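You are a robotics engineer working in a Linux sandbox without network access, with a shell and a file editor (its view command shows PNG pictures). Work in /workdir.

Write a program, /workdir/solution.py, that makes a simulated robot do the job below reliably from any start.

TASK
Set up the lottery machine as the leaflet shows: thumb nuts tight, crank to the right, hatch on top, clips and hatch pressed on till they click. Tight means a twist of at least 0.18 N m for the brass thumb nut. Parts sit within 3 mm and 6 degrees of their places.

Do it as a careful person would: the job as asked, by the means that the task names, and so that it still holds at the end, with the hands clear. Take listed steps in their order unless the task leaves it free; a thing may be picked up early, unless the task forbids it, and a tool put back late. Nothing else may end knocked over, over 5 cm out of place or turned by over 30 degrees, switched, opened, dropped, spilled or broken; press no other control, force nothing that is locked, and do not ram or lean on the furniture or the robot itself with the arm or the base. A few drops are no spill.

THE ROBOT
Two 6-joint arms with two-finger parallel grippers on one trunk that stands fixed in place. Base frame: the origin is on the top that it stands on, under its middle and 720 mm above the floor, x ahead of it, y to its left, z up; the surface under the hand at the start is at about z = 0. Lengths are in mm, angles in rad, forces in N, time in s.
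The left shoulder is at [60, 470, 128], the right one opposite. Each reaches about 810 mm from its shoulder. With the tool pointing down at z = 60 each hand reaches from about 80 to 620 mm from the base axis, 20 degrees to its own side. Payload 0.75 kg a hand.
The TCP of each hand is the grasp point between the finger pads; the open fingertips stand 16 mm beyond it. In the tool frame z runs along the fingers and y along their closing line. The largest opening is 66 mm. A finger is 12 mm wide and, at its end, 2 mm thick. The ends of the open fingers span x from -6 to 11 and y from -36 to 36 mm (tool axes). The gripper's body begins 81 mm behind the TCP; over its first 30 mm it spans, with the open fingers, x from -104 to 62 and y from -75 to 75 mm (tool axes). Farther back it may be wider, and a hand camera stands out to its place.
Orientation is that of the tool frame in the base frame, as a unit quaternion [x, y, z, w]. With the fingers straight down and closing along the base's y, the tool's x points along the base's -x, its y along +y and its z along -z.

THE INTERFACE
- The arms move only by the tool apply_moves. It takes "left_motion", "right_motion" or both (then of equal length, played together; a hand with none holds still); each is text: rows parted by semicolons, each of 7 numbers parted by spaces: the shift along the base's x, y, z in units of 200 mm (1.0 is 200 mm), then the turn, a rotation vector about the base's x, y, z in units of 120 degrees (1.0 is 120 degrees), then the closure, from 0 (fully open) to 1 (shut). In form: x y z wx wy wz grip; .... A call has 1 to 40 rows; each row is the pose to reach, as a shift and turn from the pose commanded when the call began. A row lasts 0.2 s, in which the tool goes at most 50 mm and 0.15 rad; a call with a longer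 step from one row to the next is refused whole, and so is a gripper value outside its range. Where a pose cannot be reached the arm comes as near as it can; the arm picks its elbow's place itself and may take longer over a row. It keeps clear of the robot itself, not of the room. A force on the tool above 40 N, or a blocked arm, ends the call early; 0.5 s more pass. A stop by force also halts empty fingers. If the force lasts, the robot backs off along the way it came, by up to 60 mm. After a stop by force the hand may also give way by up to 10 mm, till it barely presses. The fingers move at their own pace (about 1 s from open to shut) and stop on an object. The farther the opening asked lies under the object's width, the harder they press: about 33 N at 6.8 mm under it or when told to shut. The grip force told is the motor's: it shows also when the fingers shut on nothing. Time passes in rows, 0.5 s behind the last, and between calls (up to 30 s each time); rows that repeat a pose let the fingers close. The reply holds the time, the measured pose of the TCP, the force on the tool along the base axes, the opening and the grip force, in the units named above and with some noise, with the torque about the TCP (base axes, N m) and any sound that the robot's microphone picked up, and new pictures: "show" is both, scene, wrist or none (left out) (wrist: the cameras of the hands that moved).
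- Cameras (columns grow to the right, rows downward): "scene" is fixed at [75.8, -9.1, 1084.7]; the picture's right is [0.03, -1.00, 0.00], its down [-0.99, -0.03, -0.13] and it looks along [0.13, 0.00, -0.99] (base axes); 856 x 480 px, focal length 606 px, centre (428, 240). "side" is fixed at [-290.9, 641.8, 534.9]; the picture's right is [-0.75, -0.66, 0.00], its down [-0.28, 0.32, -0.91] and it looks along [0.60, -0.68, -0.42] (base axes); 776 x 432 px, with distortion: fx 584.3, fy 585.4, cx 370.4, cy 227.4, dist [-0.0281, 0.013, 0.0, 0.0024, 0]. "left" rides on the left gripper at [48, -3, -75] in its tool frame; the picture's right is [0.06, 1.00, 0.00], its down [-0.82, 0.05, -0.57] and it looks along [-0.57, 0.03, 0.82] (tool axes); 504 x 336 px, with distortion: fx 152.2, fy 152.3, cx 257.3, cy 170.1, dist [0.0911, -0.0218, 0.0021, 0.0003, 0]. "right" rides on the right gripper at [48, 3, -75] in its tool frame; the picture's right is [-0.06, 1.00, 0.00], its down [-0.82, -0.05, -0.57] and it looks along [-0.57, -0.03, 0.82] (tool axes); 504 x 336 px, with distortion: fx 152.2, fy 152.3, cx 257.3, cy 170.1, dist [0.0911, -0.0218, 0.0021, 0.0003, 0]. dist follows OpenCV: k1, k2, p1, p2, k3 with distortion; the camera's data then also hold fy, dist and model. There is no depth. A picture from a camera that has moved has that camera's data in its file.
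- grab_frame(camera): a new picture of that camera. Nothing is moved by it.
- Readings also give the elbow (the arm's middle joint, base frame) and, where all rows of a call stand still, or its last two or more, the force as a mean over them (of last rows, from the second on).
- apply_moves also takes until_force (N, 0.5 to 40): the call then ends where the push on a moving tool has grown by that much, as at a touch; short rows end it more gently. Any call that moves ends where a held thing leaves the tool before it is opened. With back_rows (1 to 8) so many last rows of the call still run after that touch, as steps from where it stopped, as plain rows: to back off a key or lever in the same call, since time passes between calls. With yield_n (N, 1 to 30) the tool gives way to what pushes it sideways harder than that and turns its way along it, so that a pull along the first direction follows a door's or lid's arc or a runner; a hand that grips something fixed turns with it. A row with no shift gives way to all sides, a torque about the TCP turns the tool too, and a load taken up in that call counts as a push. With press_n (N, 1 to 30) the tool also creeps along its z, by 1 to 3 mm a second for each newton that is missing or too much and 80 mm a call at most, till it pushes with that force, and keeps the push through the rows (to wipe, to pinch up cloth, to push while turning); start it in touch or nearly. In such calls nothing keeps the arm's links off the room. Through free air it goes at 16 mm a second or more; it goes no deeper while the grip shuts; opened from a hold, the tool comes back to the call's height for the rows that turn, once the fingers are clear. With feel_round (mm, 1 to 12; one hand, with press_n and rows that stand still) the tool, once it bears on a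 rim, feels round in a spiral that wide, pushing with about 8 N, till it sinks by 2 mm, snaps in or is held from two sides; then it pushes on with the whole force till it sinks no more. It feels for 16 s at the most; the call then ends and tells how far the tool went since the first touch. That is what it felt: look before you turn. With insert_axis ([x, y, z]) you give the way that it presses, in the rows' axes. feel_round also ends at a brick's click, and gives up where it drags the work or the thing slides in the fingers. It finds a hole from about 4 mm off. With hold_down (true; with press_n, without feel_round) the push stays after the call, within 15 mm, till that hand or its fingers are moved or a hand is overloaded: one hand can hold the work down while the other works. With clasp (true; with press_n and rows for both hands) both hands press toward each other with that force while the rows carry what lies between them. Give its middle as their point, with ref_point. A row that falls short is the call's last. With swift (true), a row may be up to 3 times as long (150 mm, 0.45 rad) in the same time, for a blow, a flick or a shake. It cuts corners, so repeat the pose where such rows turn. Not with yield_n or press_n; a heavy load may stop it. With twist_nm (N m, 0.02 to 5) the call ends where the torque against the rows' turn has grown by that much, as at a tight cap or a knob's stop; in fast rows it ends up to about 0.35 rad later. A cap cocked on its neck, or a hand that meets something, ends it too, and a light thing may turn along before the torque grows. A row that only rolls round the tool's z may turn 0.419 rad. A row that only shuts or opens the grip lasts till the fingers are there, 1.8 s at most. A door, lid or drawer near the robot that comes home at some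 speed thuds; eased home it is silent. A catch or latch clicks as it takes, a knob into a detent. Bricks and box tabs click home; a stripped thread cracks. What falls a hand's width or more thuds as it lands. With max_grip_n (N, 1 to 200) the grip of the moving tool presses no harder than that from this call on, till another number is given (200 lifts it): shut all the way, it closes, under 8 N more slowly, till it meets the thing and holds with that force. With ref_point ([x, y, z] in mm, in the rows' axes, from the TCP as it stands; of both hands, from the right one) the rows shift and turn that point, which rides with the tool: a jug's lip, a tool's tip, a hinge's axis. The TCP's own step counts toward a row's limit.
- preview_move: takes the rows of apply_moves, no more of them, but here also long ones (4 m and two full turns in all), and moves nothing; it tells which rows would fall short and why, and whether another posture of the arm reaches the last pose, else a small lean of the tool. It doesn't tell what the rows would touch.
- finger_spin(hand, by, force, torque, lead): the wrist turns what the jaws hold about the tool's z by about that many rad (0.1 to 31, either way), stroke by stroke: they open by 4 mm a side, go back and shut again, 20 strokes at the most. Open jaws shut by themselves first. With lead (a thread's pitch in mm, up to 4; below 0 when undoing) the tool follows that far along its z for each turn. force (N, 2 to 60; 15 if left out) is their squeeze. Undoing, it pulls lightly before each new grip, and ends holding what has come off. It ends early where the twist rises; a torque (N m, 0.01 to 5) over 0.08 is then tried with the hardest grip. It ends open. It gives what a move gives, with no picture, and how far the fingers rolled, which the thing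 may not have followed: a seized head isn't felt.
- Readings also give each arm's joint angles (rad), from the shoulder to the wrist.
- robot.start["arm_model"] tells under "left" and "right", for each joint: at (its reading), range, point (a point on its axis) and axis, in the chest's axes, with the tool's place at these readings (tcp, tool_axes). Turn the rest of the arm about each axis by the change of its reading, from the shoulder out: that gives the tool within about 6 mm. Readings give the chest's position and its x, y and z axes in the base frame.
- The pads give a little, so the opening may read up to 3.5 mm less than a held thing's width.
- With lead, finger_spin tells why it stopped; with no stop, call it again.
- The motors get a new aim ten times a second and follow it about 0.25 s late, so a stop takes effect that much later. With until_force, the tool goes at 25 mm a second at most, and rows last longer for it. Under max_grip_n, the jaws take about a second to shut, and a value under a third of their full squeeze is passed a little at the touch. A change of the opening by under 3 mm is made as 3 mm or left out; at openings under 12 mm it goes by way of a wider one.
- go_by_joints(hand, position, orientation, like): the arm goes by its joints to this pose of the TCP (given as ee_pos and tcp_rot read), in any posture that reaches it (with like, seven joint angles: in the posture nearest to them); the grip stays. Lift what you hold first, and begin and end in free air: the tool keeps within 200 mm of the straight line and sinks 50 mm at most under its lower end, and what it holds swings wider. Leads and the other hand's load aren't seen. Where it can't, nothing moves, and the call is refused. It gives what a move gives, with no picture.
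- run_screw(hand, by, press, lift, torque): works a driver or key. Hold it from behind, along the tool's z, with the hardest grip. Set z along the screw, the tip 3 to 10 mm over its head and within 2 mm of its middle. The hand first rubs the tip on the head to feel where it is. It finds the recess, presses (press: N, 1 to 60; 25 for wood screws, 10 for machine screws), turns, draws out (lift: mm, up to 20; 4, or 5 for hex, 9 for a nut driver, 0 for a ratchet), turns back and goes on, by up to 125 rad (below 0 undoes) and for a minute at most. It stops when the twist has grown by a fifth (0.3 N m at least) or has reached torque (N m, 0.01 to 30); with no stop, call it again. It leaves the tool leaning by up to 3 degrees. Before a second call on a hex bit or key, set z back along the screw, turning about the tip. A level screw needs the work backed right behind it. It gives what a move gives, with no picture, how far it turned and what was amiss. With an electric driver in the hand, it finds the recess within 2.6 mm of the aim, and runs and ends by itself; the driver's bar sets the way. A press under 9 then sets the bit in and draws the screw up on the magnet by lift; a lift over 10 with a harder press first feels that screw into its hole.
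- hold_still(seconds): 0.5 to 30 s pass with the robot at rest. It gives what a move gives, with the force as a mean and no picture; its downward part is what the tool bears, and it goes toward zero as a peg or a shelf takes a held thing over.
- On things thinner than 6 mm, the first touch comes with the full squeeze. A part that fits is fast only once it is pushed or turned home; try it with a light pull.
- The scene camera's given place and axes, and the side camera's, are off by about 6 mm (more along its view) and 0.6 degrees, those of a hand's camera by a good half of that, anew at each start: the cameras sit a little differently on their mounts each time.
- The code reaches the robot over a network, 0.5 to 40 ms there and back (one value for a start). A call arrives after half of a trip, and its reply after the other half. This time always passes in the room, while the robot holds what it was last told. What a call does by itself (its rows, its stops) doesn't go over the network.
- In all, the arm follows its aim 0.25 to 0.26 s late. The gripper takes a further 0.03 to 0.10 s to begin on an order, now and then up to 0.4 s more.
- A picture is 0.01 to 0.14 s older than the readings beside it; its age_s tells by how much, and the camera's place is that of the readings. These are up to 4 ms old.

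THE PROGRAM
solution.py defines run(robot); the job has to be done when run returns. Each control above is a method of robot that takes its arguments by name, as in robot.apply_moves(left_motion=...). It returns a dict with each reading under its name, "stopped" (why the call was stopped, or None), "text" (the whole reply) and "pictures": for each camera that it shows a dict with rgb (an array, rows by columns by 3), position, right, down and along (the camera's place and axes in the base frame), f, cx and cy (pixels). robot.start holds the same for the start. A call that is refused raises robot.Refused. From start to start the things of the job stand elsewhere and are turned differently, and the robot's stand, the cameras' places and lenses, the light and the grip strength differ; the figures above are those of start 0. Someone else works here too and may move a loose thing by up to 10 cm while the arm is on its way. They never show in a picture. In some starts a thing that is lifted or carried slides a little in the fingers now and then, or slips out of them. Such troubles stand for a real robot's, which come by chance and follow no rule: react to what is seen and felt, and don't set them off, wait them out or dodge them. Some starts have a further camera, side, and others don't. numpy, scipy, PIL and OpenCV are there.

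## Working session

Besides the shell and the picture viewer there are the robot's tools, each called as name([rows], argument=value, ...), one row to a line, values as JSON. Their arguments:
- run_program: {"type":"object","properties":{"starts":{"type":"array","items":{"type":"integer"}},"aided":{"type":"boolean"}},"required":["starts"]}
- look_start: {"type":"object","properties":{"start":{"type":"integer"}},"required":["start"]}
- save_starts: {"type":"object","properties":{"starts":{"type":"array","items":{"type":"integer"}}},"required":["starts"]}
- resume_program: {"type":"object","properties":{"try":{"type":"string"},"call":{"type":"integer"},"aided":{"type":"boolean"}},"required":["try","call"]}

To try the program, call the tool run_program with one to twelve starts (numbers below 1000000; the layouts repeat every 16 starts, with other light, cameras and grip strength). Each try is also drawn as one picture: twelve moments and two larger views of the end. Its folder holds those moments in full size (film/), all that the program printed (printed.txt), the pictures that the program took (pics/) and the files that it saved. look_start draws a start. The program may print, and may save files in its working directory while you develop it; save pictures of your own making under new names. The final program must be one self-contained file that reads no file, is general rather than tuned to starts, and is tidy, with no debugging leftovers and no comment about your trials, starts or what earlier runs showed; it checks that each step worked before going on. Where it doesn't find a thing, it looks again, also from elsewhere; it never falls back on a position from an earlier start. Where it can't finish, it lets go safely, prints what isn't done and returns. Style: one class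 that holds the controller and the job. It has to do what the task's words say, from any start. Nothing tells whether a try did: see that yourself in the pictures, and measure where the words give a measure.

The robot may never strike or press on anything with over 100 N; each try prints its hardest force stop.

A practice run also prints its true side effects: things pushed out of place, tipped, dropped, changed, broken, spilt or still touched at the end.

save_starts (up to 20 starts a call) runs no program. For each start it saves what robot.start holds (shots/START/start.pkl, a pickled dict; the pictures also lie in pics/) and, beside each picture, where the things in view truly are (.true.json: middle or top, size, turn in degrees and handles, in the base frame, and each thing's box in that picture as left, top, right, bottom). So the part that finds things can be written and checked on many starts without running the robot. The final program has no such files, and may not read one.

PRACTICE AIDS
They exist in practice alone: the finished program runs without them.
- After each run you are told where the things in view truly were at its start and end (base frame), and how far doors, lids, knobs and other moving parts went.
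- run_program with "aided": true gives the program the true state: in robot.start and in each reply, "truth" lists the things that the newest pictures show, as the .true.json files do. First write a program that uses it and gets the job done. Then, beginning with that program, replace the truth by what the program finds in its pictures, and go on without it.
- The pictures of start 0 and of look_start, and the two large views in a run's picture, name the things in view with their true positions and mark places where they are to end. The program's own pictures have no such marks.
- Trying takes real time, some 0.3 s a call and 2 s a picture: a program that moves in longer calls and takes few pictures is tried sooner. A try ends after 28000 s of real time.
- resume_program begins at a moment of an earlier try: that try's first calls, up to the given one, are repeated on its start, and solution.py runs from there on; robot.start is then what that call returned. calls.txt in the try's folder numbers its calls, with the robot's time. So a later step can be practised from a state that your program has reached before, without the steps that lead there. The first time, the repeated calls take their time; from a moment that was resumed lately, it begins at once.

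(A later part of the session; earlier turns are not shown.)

```bash
cd /workdir; mkdir -p tmp; python3 -c "
import json,glob,pickle
for s in range(16):
    print('== start',s)
    T={}
    for c in ['scene','side','left','right']:
        try: j=json.load(open(f'shots/{s}/pics/000_{c}.true.json'))
        except: continue
        for t in j['things']:
            T[(t['name'],tuple(t['centre']))]=t
    for k in sorted(T):
        t=T[k]; print('  ',t['name'],t['centre'],t['size'],t['yaw'],t['tilt'],t['foot_top_z'],{a:b for a,b in t.items() if a not in ('name','centre','size','yaw','tilt','foot_top_z','box')})
    d=pickle.load(open(f'shots/{s}/start.pkl','rb'))
    print('  L',d['left_ee_pos'],'R',d['right_ee_pos'],'scene',d['pictures']['scene']['position'],d['pictures']['scene']['f'],d['pictures']['scene']['rgb'].shape,'side' in d['pictures'], d['pictures']['left']['f'],d['pictures']['left']['rgb'].shape, d['chest position'])
"
```

```text
== start 0
   black axle clip [200.0, -385.0, 18.0] [18.0, 45.0, 19.0] -90.0 0 [8.0, 27.0] {}
   black axle clip [245.0, 180.0, 18.0] [18.0, 45.0, 19.0] -90.0 0 [8.0, 27.0] {}
   brass hand bell [186.0, 322.0, 51.0] [48.0, 48.0, 94.0] 81.0 17 [-1.0, 104.0] {}
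   brass thumb nut [185.0, -253.0, 17.0] [27.0, 27.0, 17.0] -35.0 0 [8.0, 25.0] {}
   brass thumb nut [245.0, 120.0, 17.0] [27.0, 27.0, 17.0] -90.0 0 [8.0, 25.0] {}
   drum upright [380.0, -278.0, 71.0] [70.0, 80.0, 125.0] -90.0 0 [8.0, 133.0] {}
   drum upright [380.0, 138.0, 71.0] [70.0, 80.0, 125.0] 90.0 0 [8.0, 133.0] {}
   gold drum hatch [240.0, 250.0, 22.0] [42.0, 42.0, 28.0] -90.0 0 [8.0, 36.0] {}
   green ball dish [253.0, -286.0, 19.0] [86.0, 52.0, 22.0] -85.0 0 [8.0, 30.0] {}
   large lottery parts board [320.0, 255.0, 4.0] [320.0, 230.0, 8.0] -90.0 0 [0.0, 8.0] {}
   lottery machine leaflet [571.0, -92.0, 133.0] [420.0, 193.0, 265.0] -94.0 0 [0.0, 265.0] {}
   lottery plinth [291.0, -60.0, 23.0] [240.0, 190.0, 46.0] -93.0 0 [0.0, 46.0] {}
   prize sign [385.0, -400.0, 78.0] [60.0, 8.0, 140.0] -90.0 0 [8.0, 148.0] {}
   red lottery drum [362.0, 299.0, 78.0] [146.0, 140.0, 140.0] -90.0 0 [8.0, 148.0] {}
   small lottery parts board [295.0, -325.0, 15.0] [210.0, 260.0, 30.0] -90.0 0 [0.0, 30.0] {}
  L [347.4, 232.9, 238.9] R [337.8, -95.9, 214.9] scene [  75.8   -9.1 1084.7] 605.5 (480, 856, 3) True 152.2 (336, 504, 3) [-0.1, -0.2, 128.0]
== start 1
   black axle clip [127.0, -306.0, 10.0] [18.0, 45.0, 19.0] 36.0 0 [0.0, 19.0] {}
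   black axle clip [245.0, 180.0, 18.0] [18.0, 45.0, 19.0] -90.0 0 [8.0, 27.0] {}
   brass hand bell [211.0, 364.0, 55.0] [48.0, 48.0, 94.0] 172.0 0 [8.0, 102.0] {}
   brass thumb nut [184.0, -260.0, 17.0] [27.0, 27.0, 17.0] 9.0 0 [8.0, 25.0] {}
   brass thumb nut [245.0, 120.0, 17.0] [27.0, 27.0, 17.0] -90.0 0 [8.0, 25.0] {}
   drum upright [380.0, -278.0, 71.0] [70.0, 80.0, 125.0] -90.0 0 [8.0, 133.0] {}
   drum upright [380.0, 138.0, 71.0] [70.0, 80.0, 125.0] 90.0 0 [8.0, 133.0] {}
   gold drum hatch [240.0, 250.0, 22.0] [42.0, 42.0, 28.0] -90.0 0 [8.0, 36.0] {}
   green ball dish [275.0, -280.0, 19.0] [86.0, 52.0, 22.0] -90.0 0 [8.0, 30.0] {}
   large lottery parts board [320.0, 255.0, 4.0] [320.0, 230.0, 8.0] -90.0 0 [0.0, 8.0] {}
   lottery machine leaflet [567.0, -98.0, 133.0] [420.0, 193.0, 265.0] -91.0 0 [0.0, 265.0] {}
   lottery plinth [292.0, -68.0, 23.0] [240.0, 190.0, 46.0] -88.0 0 [0.0, 46.0] {}
   prize sign [385.0, -400.0, 78.0] [60.0, 8.0, 140.0] -90.0 0 [8.0, 148.0] {}
   red lottery drum [362.0, 299.0, 78.0] [146.0, 140.0, 140.0] -90.0 0 [8.0, 148.0] {}
   small lottery parts board [295.0, -325.0, 15.0] [210.0, 260.0, 30.0] -90.0 0 [0.0, 30.0] {}
  L [425.0, 311.2, 216.2] R [346.2, -59.1, 214.4] scene [  32.9  -75.9 1075.4] 481.5 (480, 856, 3) True 152.2 (336, 504, 3) [-0.1, -0.1, 128.1]
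== start 2
   black axle clip [200.0, -385.0, 18.0] [18.0, 45.0, 19.0] -90.0 0 [8.0, 27.0] {}
   black axle clip [245.0, 180.0, 18.0] [18.0, 45.0, 19.0] -90.0 0 [8.0, 27.0] {}
   brass hand bell [185.0, 329.0, 51.0] [48.0, 48.0, 94.0] -109.0 15 [-2.0, 105.0] {}
   brass thumb nut [205.0, -259.0, 17.0] [27.0, 27.0, 17.0] -123.0 0 [8.0, 25.0] {}
   brass thumb nut [245.0, 120.0, 17.0] [27.0, 27.0, 17.0] -90.0 0 [8.0, 25.0] {}
   drum upright [380.0, -278.0, 71.0] [70.0, 80.0, 125.0] -90.0 0 [8.0, 133.0] {}
   drum upright [380.0, 138.0, 71.0] [70.0, 80.0, 125.0] 90.0 0 [8.0, 133.0] {}
   gold drum hatch [240.0, 250.0, 22.0] [42.0, 42.0, 28.0] -90.0 0 [8.0, 36.0] {}
   green ball dish [275.0, -280.0, 19.0] [86.0, 52.0, 22.0] -90.0 0 [8.0, 30.0] {}
   large lottery parts board [320.0, 255.0, 4.0] [320.0, 230.0, 8.0] -90.0 0 [0.0, 8.0] {}
   lottery machine leaflet [555.0, -100.0, 133.0] [420.0, 193.0, 265.0] -90.0 0 [0.0, 265.0] {}
   lottery plinth [289.0, -67.0, 23.0] [240.0, 190.0, 46.0] -88.0 0 [0.0, 46.0] {}
   prize sign [385.0, -400.0, 78.0] [60.0, 8.0, 140.0] -90.0 0 [8.0, 148.0] {}
   red lottery drum [362.0, 299.0, 78.0] [146.0, 140.0, 140.0] -90.0 0 [8.0, 148.0] {}
   small lottery parts board [295.0, -325.0, 15.0] [210.0, 260.0, 30.0] -90.0 0 [0.0, 30.0] {}
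  L [362.1, 263.9, 216.5] R [347.3, -50.8, 213.9] scene [ -14.7  -19.2 1072.9] 659.4 (480, 856, 3) True 152.2 (336, 504, 3) [-0.1, -0.0, 127.9]
== start 3
   black axle clip [200.0, -385.0, 18.0] [18.0, 45.0, 19.0] -90.0 0 [8.0, 27.0] {}
   black axle clip [232.0, 187.0, 18.0] [18.0, 45.0, 19.0] -89.0 0 [8.0, 27.0] {}
   brass hand bell [228.0, 386.0, 55.0] [48.0, 48.0, 94.0] 118.0 0 [8.0, 102.0] {}
   brass thumb nut [180.0, -253.0, 17.0] [27.0, 27.0, 17.0] -77.0 0 [8.0, 25.0] {}
   brass thumb nut [233.0, 127.0, 17.0] [27.0, 27.0, 17.0] -89.0 0 [8.0, 25.0] {}
   drum upright [367.0, 147.0, 71.0] [70.0, 80.0, 125.0] 91.0 0 [8.0, 133.0] {}
   drum upright [380.0, -278.0, 71.0] [70.0, 80.0, 125.0] -90.0 0 [8.0, 133.0] {}
   gold drum hatch [226.0, 257.0, 22.0] [42.0, 42.0, 28.0] -89.0 0 [8.0, 36.0] {}
   green ball dish [275.0, -280.0, 19.0] [86.0, 52.0, 22.0] -90.0 0 [8.0, 30.0] {}
   large lottery parts board [306.0, 263.0, 4.0] [320.0, 230.0, 8.0] -89.0 0 [0.0, 8.0] {}
   lottery machine leaflet [558.0, -47.0, 133.0] [420.0, 193.0, 265.0] -90.0 0 [0.0, 265.0] {}
   lottery plinth [267.0, -60.0, 23.0] [240.0, 190.0, 46.0] -103.0 0 [0.0, 46.0] {}
   prize sign [385.0, -400.0, 78.0] [60.0, 8.0, 140.0] -90.0 0 [8.0, 148.0] {}
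   red lottery drum [347.0, 307.0, 78.0] [146.0, 140.0, 140.0] -89.0 0 [8.0, 148.0] {}
   small lottery parts board [295.0, -325.0, 15.0] [210.0, 260.0, 30.0] -90.0 0 [0.0, 30.0] {}
  L [393.0, 267.0, 215.9] R [346.6, -55.2, 213.9] scene [-121.3   63.1 1040.4] 659.4 (480, 856, 3) True 152.2 (336, 504, 3) [-0.0, -0.1, 128.0]
== start 4
   black axle clip [200.0, -385.0, 18.0] [18.0, 45.0, 19.0] -90.0 0 [8.0, 27.0] {}
   black axle clip [245.0, 180.0, 18.0] [18.0, 45.0, 19.0] -90.0 0 [8.0, 27.0] {}
   brass hand bell [187.0, 335.0, 52.0] [48.0, 48.0, 94.0] 136.0 18 [-4.0, 107.0] {}
   brass thumb nut [195.0, -295.0, 17.0] [27.0, 27.0, 17.0] -90.0 0 [8.0, 25.0] {}
   brass thumb nut [245.0, 120.0, 17.0] [27.0, 27.0, 17.0] -90.0 0 [8.0, 25.0] {}
   drum upright [380.0, -278.0, 71.0] [70.0, 80.0, 125.0] -90.0 0 [8.0, 133.0] {}
   drum upright [380.0, 138.0, 71.0] [70.0, 80.0, 125.0] 90.0 0 [8.0, 133.0] {}
   gold drum hatch [240.0, 250.0, 22.0] [42.0, 42.0, 28.0] -90.0 0 [8.0, 36.0] {}
   green ball dish [292.0, -286.0, 19.0] [86.0, 52.0, 22.0] 93.0 0 [8.0, 30.0] {}
   large lottery parts board [320.0, 255.0, 4.0] [320.0, 230.0, 8.0] -90.0 0 [0.0, 8.0] {}
   lottery machine leaflet [555.0, -50.0, 133.0] [420.0, 193.0, 265.0] -90.0 0 [0.0, 265.0] {}
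   lottery plinth [294.0, -61.0, 23.0] [240.0, 190.0, 46.0] -92.0 0 [0.0, 46.0] {}
   prize sign [385.0, -400.0, 78.0] [60.0, 8.0, 140.0] -90.0 0 [8.0, 148.0] {}
   red lottery drum [362.0, 299.0, 78.0] [146.0, 140.0, 140.0] -90.0 0 [8.0, 148.0] {}
   small lottery parts board [295.0, -325.0, 15.0] [210.0, 260.0, 30.0] -90.0 0 [0.0, 30.0] {}
  L [299.0, 189.1, 262.0] R [342.6, -76.5, 214.7] scene [ 111.1  -16.1 1095. ] 642.6 (480, 856, 3) True 152.2 (336, 504, 3) [-0.1, -0.2, 128.0]
== start 5
   black axle clip [223.0, -374.0, 18.0] [18.0, 45.0, 19.0] -137.0 0 [8.0, 27.0] {}
   black axle clip [245.0, 180.0, 18.0] [18.0, 45.0, 19.0] -90.0 0 [8.0, 27.0] {}
   brass hand bell [178.0, 335.0, 50.0] [48.0, 48.0, 94.0] -51.0 11 [-2.0, 103.0] {}
   brass thumb nut [176.0, -293.0, 17.0] [27.0, 27.0, 17.0] 76.0 0 [8.0, 25.0] {}
   brass thumb nut [245.0, 120.0, 17.0] [27.0, 27.0, 17.0] -90.0 0 [8.0, 25.0] {}
   drum upright [380.0, -278.0, 71.0] [70.0, 80.0, 125.0] -90.0 0 [8.0, 133.0] {}
   drum upright [380.0, 138.0, 71.0] [70.0, 80.0, 125.0] 90.0 0 [8.0, 133.0] {}
   gold drum hatch [227.0, 256.0, 22.0] [42.0, 42.0, 28.0] 54.0 0 [8.0, 36.0] {}
   green ball dish [260.0, -228.0, 19.0] [86.0, 52.0, 22.0] -169.0 0 [8.0, 30.0] {}
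   large lottery parts board [320.0, 255.0, 4.0] [320.0, 230.0, 8.0] -90.0 0 [0.0, 8.0] {}
   lottery machine leaflet [574.0, -55.0, 133.0] [420.0, 193.0, 265.0] -93.0 0 [0.0, 265.0] {}
   lottery plinth [300.0, -50.0, 23.0] [240.0, 190.0, 46.0] -90.0 0 [0.0, 46.0] {}
   prize sign [385.0, -400.0, 78.0] [60.0, 8.0, 140.0] -90.0 0 [8.0, 148.0] {}
   red lottery drum [362.0, 299.0, 78.0] [146.0, 140.0, 140.0] -90.0 0 [8.0, 148.0] {}
   small lottery parts board [295.0, -325.0, 15.0] [210.0, 260.0, 30.0] -90.0 0 [0.0, 30.0] {}
  L [344.6, 236.9, 259.8] R [348.7, -44.2, 213.9] scene [ 104.3  -39.  1096.2] 493.8 (480, 856, 3) True 152.2 (336, 504, 3) [0.1, 0.1, 128.2]
== start 6
   black axle clip [226.0, -496.0, 18.0] [18.0, 45.0, 19.0] 79.0 0 [8.0, 27.0] {}
   black axle clip [245.0, 80.0, 18.0] [18.0, 45.0, 19.0] -90.0 0 [8.0, 27.0] {}
   brass hand bell [147.0, 261.0, 47.0] [48.0, 48.0, 94.0] 125.0 0 [0.0, 94.0] {}
   brass thumb nut [195.0, -395.0, 17.0] [27.0, 27.0, 17.0] -90.0 0 [8.0, 25.0] {}
   brass thumb nut [245.0, 20.0, 17.0] [27.0, 27.0, 17.0] -90.0 0 [8.0, 25.0] {}
   drum upright [380.0, -378.0, 71.0] [70.0, 80.0, 125.0] -90.0 0 [8.0, 133.0] {}
   drum upright [380.0, 38.0, 71.0] [70.0, 80.0, 125.0] 90.0 0 [8.0, 133.0] {}
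   gold drum hatch [227.0, 130.0, 22.0] [42.0, 42.0, 28.0] 91.0 0 [8.0, 36.0] {}
   green ball dish [277.0, -399.0, 19.0] [86.0, 52.0, 22.0] 119.0 0 [8.0, 30.0] {}
   large lottery parts board [320.0, 155.0, 4.0] [320.0, 230.0, 8.0] -90.0 0 [0.0, 8.0] {}
   lottery machine leaflet [573.0, -235.0, 133.0] [420.0, 193.0, 265.0] -90.0 0 [0.0, 265.0] {}
   lottery plinth [283.0, -159.0, 23.0] [240.0, 190.0, 46.0] -95.0 0 [0.0, 46.0] {}
   prize sign [385.0, -500.0, 78.0] [60.0, 8.0, 140.0] -90.0 0 [8.0, 148.0] {}
   red lottery drum [362.0, 199.0, 78.0] [146.0, 140.0, 140.0] -90.0 0 [8.0, 148.0] {}
   small lottery parts board [295.0, -425.0, 15.0] [210.0, 260.0, 30.0] -90.0 0 [0.0, 30.0] {}
  L [346.3, 63.1, 213.8] R [333.3, -253.2, 283.4] scene [ -17.6 -160.3 1091.5] 496.8 (480, 856, 3) True 152.2 (336, 504, 3) [0.1, -0.1, 128.0]
== start 7
   black axle clip [124.0, -212.0, 10.0] [18.0, 45.0, 19.0] -73.0 0 [0.0, 19.0] {}
   black axle clip [245.0, 280.0, 18.0] [18.0, 45.0, 19.0] -90.0 0 [8.0, 27.0] {}
   brass hand bell [43.0, 311.0, 47.0] [48.0, 48.0, 94.0] -75.0 0 [0.0, 94.0] {}
   brass thumb nut [195.0, -195.0, 17.0] [27.0, 27.0, 17.0] -90.0 0 [8.0, 25.0] {}
   brass thumb nut [245.0, 220.0, 17.0] [27.0, 27.0, 17.0] -90.0 0 [8.0, 25.0] {}
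   drum upright [380.0, -178.0, 71.0] [70.0, 80.0, 125.0] -90.0 0 [8.0, 133.0] {}
   drum upright [380.0, 238.0, 71.0] [70.0, 80.0, 125.0] 90.0 0 [8.0, 133.0] {}
   gold drum hatch [240.0, 350.0, 22.0] [42.0, 42.0, 28.0] -90.0 0 [8.0, 36.0] {}
   green ball dish [275.0, -180.0, 19.0] [86.0, 52.0, 22.0] -90.0 0 [8.0, 30.0] {}
   large lottery parts board [320.0, 355.0, 4.0] [320.0, 230.0, 8.0] -90.0 0 [0.0, 8.0] {}
   lottery plinth [271.0, 43.0, 23.0] [240.0, 190.0, 46.0] -96.0 0 [0.0, 46.0] {}
   prize sign [385.0, -300.0, 78.0] [60.0, 8.0, 140.0] -90.0 0 [8.0, 148.0] {}
   red lottery drum [362.0, 399.0, 78.0] [146.0, 140.0, 140.0] -90.0 0 [8.0, 148.0] {}
   small lottery parts board [295.0, -225.0, 15.0] [210.0, 260.0, 30.0] -90.0 0 [0.0, 30.0] {}
  L [338.8, 483.7, 284.8] R [394.9, -469.8, 202.5] scene [-210.5  -25.5 1498.4] 659.4 (480, 856, 3) True 152.2 (336, 504, 3) [-0.1, -0.1, 128.2]
== start 8
   black axle clip [200.0, -385.0, 18.0] [18.0, 45.0, 19.0] -90.0 0 [8.0, 27.0] {}
   black axle clip [232.0, 192.0, 18.0] [18.0, 45.0, 19.0] -91.0 0 [8.0, 27.0] {}
   brass hand bell [231.0, 386.0, 55.0] [48.0, 48.0, 94.0] -36.0 0 [8.0, 102.0] {}
   brass thumb nut [183.0, -251.0, 17.0] [27.0, 27.0, 17.0] -58.0 0 [8.0, 25.0] {}
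   brass thumb nut [231.0, 132.0, 17.0] [27.0, 27.0, 17.0] -91.0 0 [8.0, 25.0] {}
   drum upright [366.0, 147.0, 71.0] [70.0, 80.0, 125.0] 89.0 0 [8.0, 133.0] {}
   drum upright [380.0, -278.0, 71.0] [70.0, 80.0, 125.0] -90.0 0 [8.0, 133.0] {}
   gold drum hatch [229.0, 262.0, 22.0] [42.0, 42.0, 28.0] -91.0 0 [8.0, 36.0] {}
   green ball dish [275.0, -280.0, 19.0] [86.0, 52.0, 22.0] -90.0 0 [8.0, 30.0] {}
   large lottery parts board [309.0, 265.0, 4.0] [320.0, 230.0, 8.0] -91.0 0 [0.0, 8.0] {}
   lottery machine leaflet [563.0, -76.0, 133.0] [420.0, 193.0, 265.0] -89.0 0 [0.0, 265.0] {}
   lottery plinth [285.0, -69.0, 23.0] [240.0, 190.0, 46.0] -90.0 0 [0.0, 46.0] {}
   prize sign [385.0, -400.0, 78.0] [60.0, 8.0, 140.0] -90.0 0 [8.0, 148.0] {}
   red lottery drum [352.0, 308.0, 78.0] [146.0, 140.0, 140.0] -91.0 0 [8.0, 148.0] {}
   small lottery parts board [295.0, -325.0, 15.0] [210.0, 260.0, 30.0] -90.0 0 [0.0, 30.0] {}
  L [377.4, 266.0, 216.6] R [339.2, -91.4, 214.5] scene [-153.4  120.  1390.4] 659.4 (480, 856, 3) True 152.2 (336, 504, 3) [0.1, 0.0, 127.9]
== start 9
   black axle clip [200.0, -385.0, 18.0] [18.0, 45.0, 19.0] -90.0 0 [8.0, 27.0] {}
   black axle clip [245.0, 180.0, 18.0] [18.0, 45.0, 19.0] -90.0 0 [8.0, 27.0] {}
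   brass hand bell [220.0, 377.0, 55.0] [48.0, 48.0, 94.0] 71.0 0 [8.0, 102.0] {}
   brass thumb nut [204.0, -303.0, 17.0] [27.0, 27.0, 17.0] -135.0 0 [8.0, 25.0] {}
   brass thumb nut [245.0, 120.0, 17.0] [27.0, 27.0, 17.0] -90.0 0 [8.0, 25.0] {}
   drum upright [380.0, -278.0, 71.0] [70.0, 80.0, 125.0] -90.0 0 [8.0, 133.0] {}
   drum upright [380.0, 138.0, 71.0] [70.0, 80.0, 125.0] 90.0 0 [8.0, 133.0] {}
   gold drum hatch [229.0, 225.0, 22.0] [42.0, 42.0, 28.0] -8.0 0 [8.0, 36.0] {}
   green ball dish [275.0, -280.0, 19.0] [86.0, 52.0, 22.0] -90.0 0 [8.0, 30.0] {}
   large lottery parts board [320.0, 255.0, 4.0] [320.0, 230.0, 8.0] -90.0 0 [0.0, 8.0] {}
   lottery machine leaflet [567.0, -57.0, 133.0] [420.0, 193.0, 265.0] -90.0 0 [0.0, 265.0] {}
   lottery plinth [276.0, -66.0, 23.0] [240.0, 190.0, 46.0] -86.0 0 [0.0, 46.0] {}
   prize sign [385.0, -400.0, 78.0] [60.0, 8.0, 140.0] -90.0 0 [8.0, 148.0] {}
   red lottery drum [362.0, 299.0, 78.0] [146.0, 140.0, 140.0] -90.0 0 [8.0, 148.0] {}
   small lottery parts board [295.0, -325.0, 15.0] [210.0, 260.0, 30.0] -90.0 0 [0.0, 30.0] {}
  L [286.6, 209.3, 291.2] R [338.6, -94.5, 214.5] scene [  -1.4   60.8 1067.5] 541.4 (480, 856, 3) True 152.2 (336, 504, 3) [-0.0, -0.0, 128.0]
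== start 10
   black axle clip [200.0, -335.0, 18.0] [18.0, 45.0, 19.0] -90.0 0 [8.0, 27.0] {}
   black axle clip [245.0, 230.0, 18.0] [18.0, 45.0, 19.0] -90.0 0 [8.0, 27.0] {}
   brass hand bell [186.0, 425.0, 51.0] [48.0, 48.0, 94.0] -128.0 17 [-3.0, 106.0] {}
   brass thumb nut [195.0, -245.0, 17.0] [27.0, 27.0, 17.0] -90.0 0 [8.0, 25.0] {}
   brass thumb nut [231.0, 185.0, 17.0] [27.0, 27.0, 17.0] -52.0 0 [8.0, 25.0] {}
   drum upright [380.0, -228.0, 71.0] [70.0, 80.0, 125.0] -90.0 0 [8.0, 133.0] {}
   drum upright [380.0, 188.0, 71.0] [70.0, 80.0, 125.0] 90.0 0 [8.0, 133.0] {}
   gold drum hatch [240.0, 300.0, 22.0] [42.0, 42.0, 28.0] -90.0 0 [8.0, 36.0] {}
   green ball dish [257.0, -178.0, 19.0] [86.0, 52.0, 22.0] -161.0 0 [8.0, 30.0] {}
   large lottery parts board [320.0, 305.0, 4.0] [320.0, 230.0, 8.0] -90.0 0 [0.0, 8.0] {}
   lottery plinth [294.0, 4.0, 23.0] [240.0, 190.0, 46.0] -91.0 0 [0.0, 46.0] {}
   prize sign [385.0, -350.0, 78.0] [60.0, 8.0, 140.0] -90.0 0 [8.0, 148.0] {}
   red lottery drum [362.0, 349.0, 78.0] [146.0, 140.0, 140.0] -90.0 0 [8.0, 148.0] {}
   small lottery parts board [295.0, -275.0, 15.0] [210.0, 260.0, 30.0] -90.0 0 [0.0, 30.0] {}
  L [397.3, 438.9, 288.2] R [396.2, -468.7, 282.2] scene [ -91.8  224.3 1071.8] 447.3 (480, 856, 3) True 152.2 (336, 504, 3) [0.0, -0.1, 128.1]
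== start 11
   black axle clip [112.0, -320.0, 10.0] [18.0, 45.0, 19.0] -136.0 0 [0.0, 19.0] {}
   black axle clip [245.0, 180.0, 18.0] [18.0, 45.0, 19.0] -90.0 0 [8.0, 27.0] {}
   brass hand bell [34.0, 279.0, 47.0] [48.0, 48.0, 94.0] 133.0 0 [0.0, 94.0] {}
   brass thumb nut [195.0, -295.0, 17.0] [27.0, 27.0, 17.0] -90.0 0 [8.0, 25.0] {}
   brass thumb nut [245.0, 120.0, 17.0] [27.0, 27.0, 17.0] -90.0 0 [8.0, 25.0] {}
   drum upright [380.0, -278.0, 71.0] [70.0, 80.0, 125.0] -90.0 0 [8.0, 133.0] {}
   drum upright [380.0, 138.0, 71.0] [70.0, 80.0, 125.0] 90.0 0 [8.0, 133.0] {}
   gold drum hatch [240.0, 250.0, 22.0] [42.0, 42.0, 28.0] -90.0 0 [8.0, 36.0] {}
   green ball dish [275.0, -280.0, 19.0] [86.0, 52.0, 22.0] -90.0 0 [8.0, 30.0] {}
   large lottery parts board [320.0, 255.0, 4.0] [320.0, 230.0, 8.0] -90.0 0 [0.0, 8.0] {}
   lottery machine leaflet [555.0, -50.0, 133.0] [420.0, 193.0, 265.0] -90.0 0 [0.0, 265.0] {}
   lottery plinth [278.0, -52.0, 23.0] [240.0, 190.0, 46.0] -95.0 0 [0.0, 46.0] {}
   prize sign [385.0, -400.0, 78.0] [60.0, 8.0, 140.0] -90.0 0 [8.0, 148.0] {}
   red lottery drum [362.0, 299.0, 78.0] [146.0, 140.0, 140.0] -90.0 0 [8.0, 148.0] {}
   small lottery parts board [295.0, -325.0, 15.0] [210.0, 260.0, 30.0] -90.0 0 [0.0, 30.0] {}
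  L [287.2, 206.9, 288.3] R [340.6, -86.0, 214.9] scene [   3.2 -176.3 1122.1] 555.6 (480, 856, 3) True 152.2 (336, 504, 3) [0.0, -0.1, 128.1]
== start 12
   black axle clip [200.0, -385.0, 18.0] [18.0, 45.0, 19.0] -90.0 0 [8.0, 27.0] {}
   black axle clip [245.0, 180.0, 18.0] [18.0, 45.0, 19.0] -90.0 0 [8.0, 27.0] {}
   brass hand bell [188.0, 321.0, 52.0] [48.0, 48.0, 94.0] 17.0 22 [-3.0, 106.0] {}
   brass thumb nut [190.0, -279.0, 17.0] [27.0, 27.0, 17.0] 24.0 0 [8.0, 25.0] {}
   brass thumb nut [245.0, 120.0, 17.0] [27.0, 27.0, 17.0] -90.0 0 [8.0, 25.0] {}
   drum upright [380.0, -278.0, 71.0] [70.0, 80.0, 125.0] -90.0 0 [8.0, 133.0] {}
   drum upright [380.0, 138.0, 71.0] [70.0, 80.0, 125.0] 90.0 0 [8.0, 133.0] {}
   gold drum hatch [230.0, 242.0, 22.0] [42.0, 42.0, 28.0] -141.0 0 [8.0, 36.0] {}
   green ball dish [297.0, -227.0, 19.0] [86.0, 52.0, 22.0] -93.0 0 [8.0, 30.0] {}
   large lottery parts board [320.0, 255.0, 4.0] [320.0, 230.0, 8.0] -90.0 0 [0.0, 8.0] {}
   lottery machine leaflet [565.0, -76.0, 133.0] [420.0, 193.0, 265.0] -92.0 0 [0.0, 265.0] {}
   lottery plinth [300.0, -50.0, 23.0] [240.0, 190.0, 46.0] -90.0 0 [0.0, 46.0] {}
   prize sign [385.0, -400.0, 78.0] [60.0, 8.0, 140.0] -90.0 0 [8.0, 148.0] {}
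   red lottery drum [362.0, 299.0, 78.0] [146.0, 140.0, 140.0] -90.0 0 [8.0, 148.0] {}
   small lottery parts board [295.0, -325.0, 15.0] [210.0, 260.0, 30.0] -90.0 0 [0.0, 30.0] {}
  L [421.5, 318.8, 215.9] R [278.9, -68.8, 261.0] scene [-213.    -6.6 1375. ] 659.4 (480, 856, 3) True 152.2 (336, 504, 3) [0.0, 0.0, 127.9]
== start 13
   black axle clip [200.0, -385.0, 18.0] [18.0, 45.0, 19.0] -90.0 0 [8.0, 27.0] {}
   black axle clip [245.0, 180.0, 18.0] [18.0, 45.0, 19.0] -90.0 0 [8.0, 27.0] {}
   brass hand bell [210.0, 353.0, 55.0] [48.0, 48.0, 94.0] -69.0 0 [8.0, 102.0] {}
   brass thumb nut [181.0, -295.0, 17.0] [27.0, 27.0, 17.0] -118.0 0 [8.0, 25.0] {}
   brass thumb nut [245.0, 120.0, 17.0] [27.0, 27.0, 17.0] -90.0 0 [8.0, 25.0] {}
   drum upright [380.0, -278.0, 71.0] [70.0, 80.0, 125.0] -90.0 0 [8.0, 133.0] {}
   drum upright [380.0, 138.0, 71.0] [70.0, 80.0, 125.0] 90.0 0 [8.0, 133.0] {}
   gold drum hatch [240.0, 250.0, 22.0] [42.0, 42.0, 28.0] -90.0 0 [8.0, 36.0] {}
   green ball dish [278.0, -238.0, 19.0] [86.0, 52.0, 22.0] 73.0 0 [8.0, 30.0] {}
   large lottery parts board [320.0, 255.0, 4.0] [320.0, 230.0, 8.0] -90.0 0 [0.0, 8.0] {}
   lottery machine leaflet [563.0, -55.0, 133.0] [420.0, 193.0, 265.0] -89.0 0 [0.0, 265.0] {}
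   lottery plinth [294.0, -50.0, 23.0] [240.0, 190.0, 46.0] -89.0 0 [0.0, 46.0] {}
   prize sign [385.0, -400.0, 78.0] [60.0, 8.0, 140.0] -90.0 0 [8.0, 148.0] {}
   red lottery drum [362.0, 299.0, 78.0] [146.0, 140.0, 140.0] -90.0 0 [8.0, 148.0] {}
   small lottery parts board [295.0, -325.0, 15.0] [210.0, 260.0, 30.0] -90.0 0 [0.0, 30.0] {}
  L [337.4, 248.0, 263.4] R [350.4, -35.1, 214.0] scene [-155.2   50.3 1391.5] 659.4 (480, 856, 3) True 152.2 (336, 504, 3) [-0.0, 0.2, 128.1]
== start 14
   black axle clip [200.0, -385.0, 18.0] [18.0, 45.0, 19.0] -90.0 0 [8.0, 27.0] {}
   black axle clip [245.0, 180.0, 18.0] [18.0, 45.0, 19.0] -90.0 0 [8.0, 27.0] {}
   brass hand bell [236.0, 369.0, 55.0] [48.0, 48.0, 94.0] 170.0 0 [8.0, 102.0] {}
   brass thumb nut [207.0, -298.0, 17.0] [27.0, 27.0, 17.0] 53.0 0 [8.0, 25.0] {}
   brass thumb nut [245.0, 120.0, 17.0] [27.0, 27.0, 17.0] -90.0 0 [8.0, 25.0] {}
   drum upright [380.0, -278.0, 71.0] [70.0, 80.0, 125.0] -90.0 0 [8.0, 133.0] {}
   drum upright [380.0, 138.0, 71.0] [70.0, 80.0, 125.0] 90.0 0 [8.0, 133.0] {}
   gold drum hatch [240.0, 250.0, 22.0] [42.0, 42.0, 28.0] -90.0 0 [8.0, 36.0] {}
   green ball dish [275.0, -280.0, 19.0] [86.0, 52.0, 22.0] -90.0 0 [8.0, 30.0] {}
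   large lottery parts board [320.0, 255.0, 4.0] [320.0, 230.0, 8.0] -90.0 0 [0.0, 8.0] {}
   lottery machine leaflet [568.0, -57.0, 133.0] [420.0, 193.0, 265.0] -92.0 0 [0.0, 265.0] {}
   lottery plinth [258.0, -105.0, 23.0] [240.0, 190.0, 46.0] 179.0 0 [0.0, 46.0] {}
   prize sign [385.0, -400.0, 78.0] [60.0, 8.0, 140.0] -90.0 0 [8.0, 148.0] {}
   red lottery drum [362.0, 299.0, 78.0] [146.0, 140.0, 140.0] -90.0 0 [8.0, 148.0] {}
   small lottery parts board [295.0, -325.0, 15.0] [210.0, 260.0, 30.0] -90.0 0 [0.0, 30.0] {}
  L [364.7, 204.0, 216.6] R [340.3, -88.8, 215.4] scene [ -21.8  152.5 1049.8] 476.1 (480, 856, 3) True 152.2 (336, 504, 3) [0.0, -0.0, 128.1]
== start 15
   black axle clip [218.0, -482.0, 18.0] [18.0, 45.0, 19.0] 95.0 0 [8.0, 27.0] {}
   black axle clip [245.0, 80.0, 18.0] [18.0, 45.0, 19.0] -90.0 0 [8.0, 27.0] {}
   brass hand bell [187.0, 244.0, 52.0] [48.0, 48.0, 94.0] 10.0 18 [-2.0, 105.0] {}
   brass thumb nut [184.0, -356.0, 17.0] [27.0, 27.0, 17.0] -168.0 0 [8.0, 25.0] {}
   brass thumb nut [233.0, 36.0, 17.0] [27.0, 27.0, 17.0] -33.0 0 [8.0, 25.0] {}
   drum upright [380.0, -378.0, 71.0] [70.0, 80.0, 125.0] -90.0 0 [8.0, 133.0] {}
   drum upright [380.0, 38.0, 71.0] [70.0, 80.0, 125.0] 90.0 0 [8.0, 133.0] {}
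   gold drum hatch [240.0, 150.0, 22.0] [42.0, 42.0, 28.0] -90.0 0 [8.0, 36.0] {}
   green ball dish [280.0, -406.0, 19.0] [86.0, 52.0, 22.0] 169.0 0 [8.0, 30.0] {}
   large lottery parts board [320.0, 155.0, 4.0] [320.0, 230.0, 8.0] -90.0 0 [0.0, 8.0] {}
   lottery machine leaflet [558.0, -173.0, 133.0] [420.0, 193.0, 265.0] -89.0 0 [0.0, 265.0] {}
   lottery plinth [278.0, -169.0, 23.0] [240.0, 190.0, 46.0] -82.0 0 [0.0, 46.0] {}
   prize sign [385.0, -500.0, 78.0] [60.0, 8.0, 140.0] -90.0 0 [8.0, 148.0] {}
   red lottery drum [362.0, 199.0, 78.0] [146.0, 140.0, 140.0] -90.0 0 [8.0, 148.0] {}
   small lottery parts board [295.0, -425.0, 15.0] [210.0, 260.0, 30.0] -90.0 0 [0.0, 30.0] {}
  L [339.4, 97.3, 243.8] R [301.3, -185.0, 290.0] scene [  37.  -130.9 1086.7] 573.1 (480, 856, 3) True 152.2 (336, 504, 3) [0.1, 0.2, 128.0]
```

```bash
cd /workdir; python3 -c "
from PIL import Image
ims=[Image.open(f'shots/{s}/pics/000_scene.png') for s in range(16)]
print([i.size for i in ims])
for k in range(4):
    W=Image.new('RGB',(856*2,480*2))
    for i in range(4):
        W.paste(ims[k*4+i],((i%2)*856,(i//2)*480))
    W.save(f'tmp/scenes{k}.png')
"
```

```text
[(856, 480), (856, 480), (856, 480), (856, 480), (856, 480), (856, 480), (856, 480), (856, 480), (856, 480), (856, 480), (856, 480), (856, 480), (856, 480), (856, 480), (856, 480), (856, 480)]
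```

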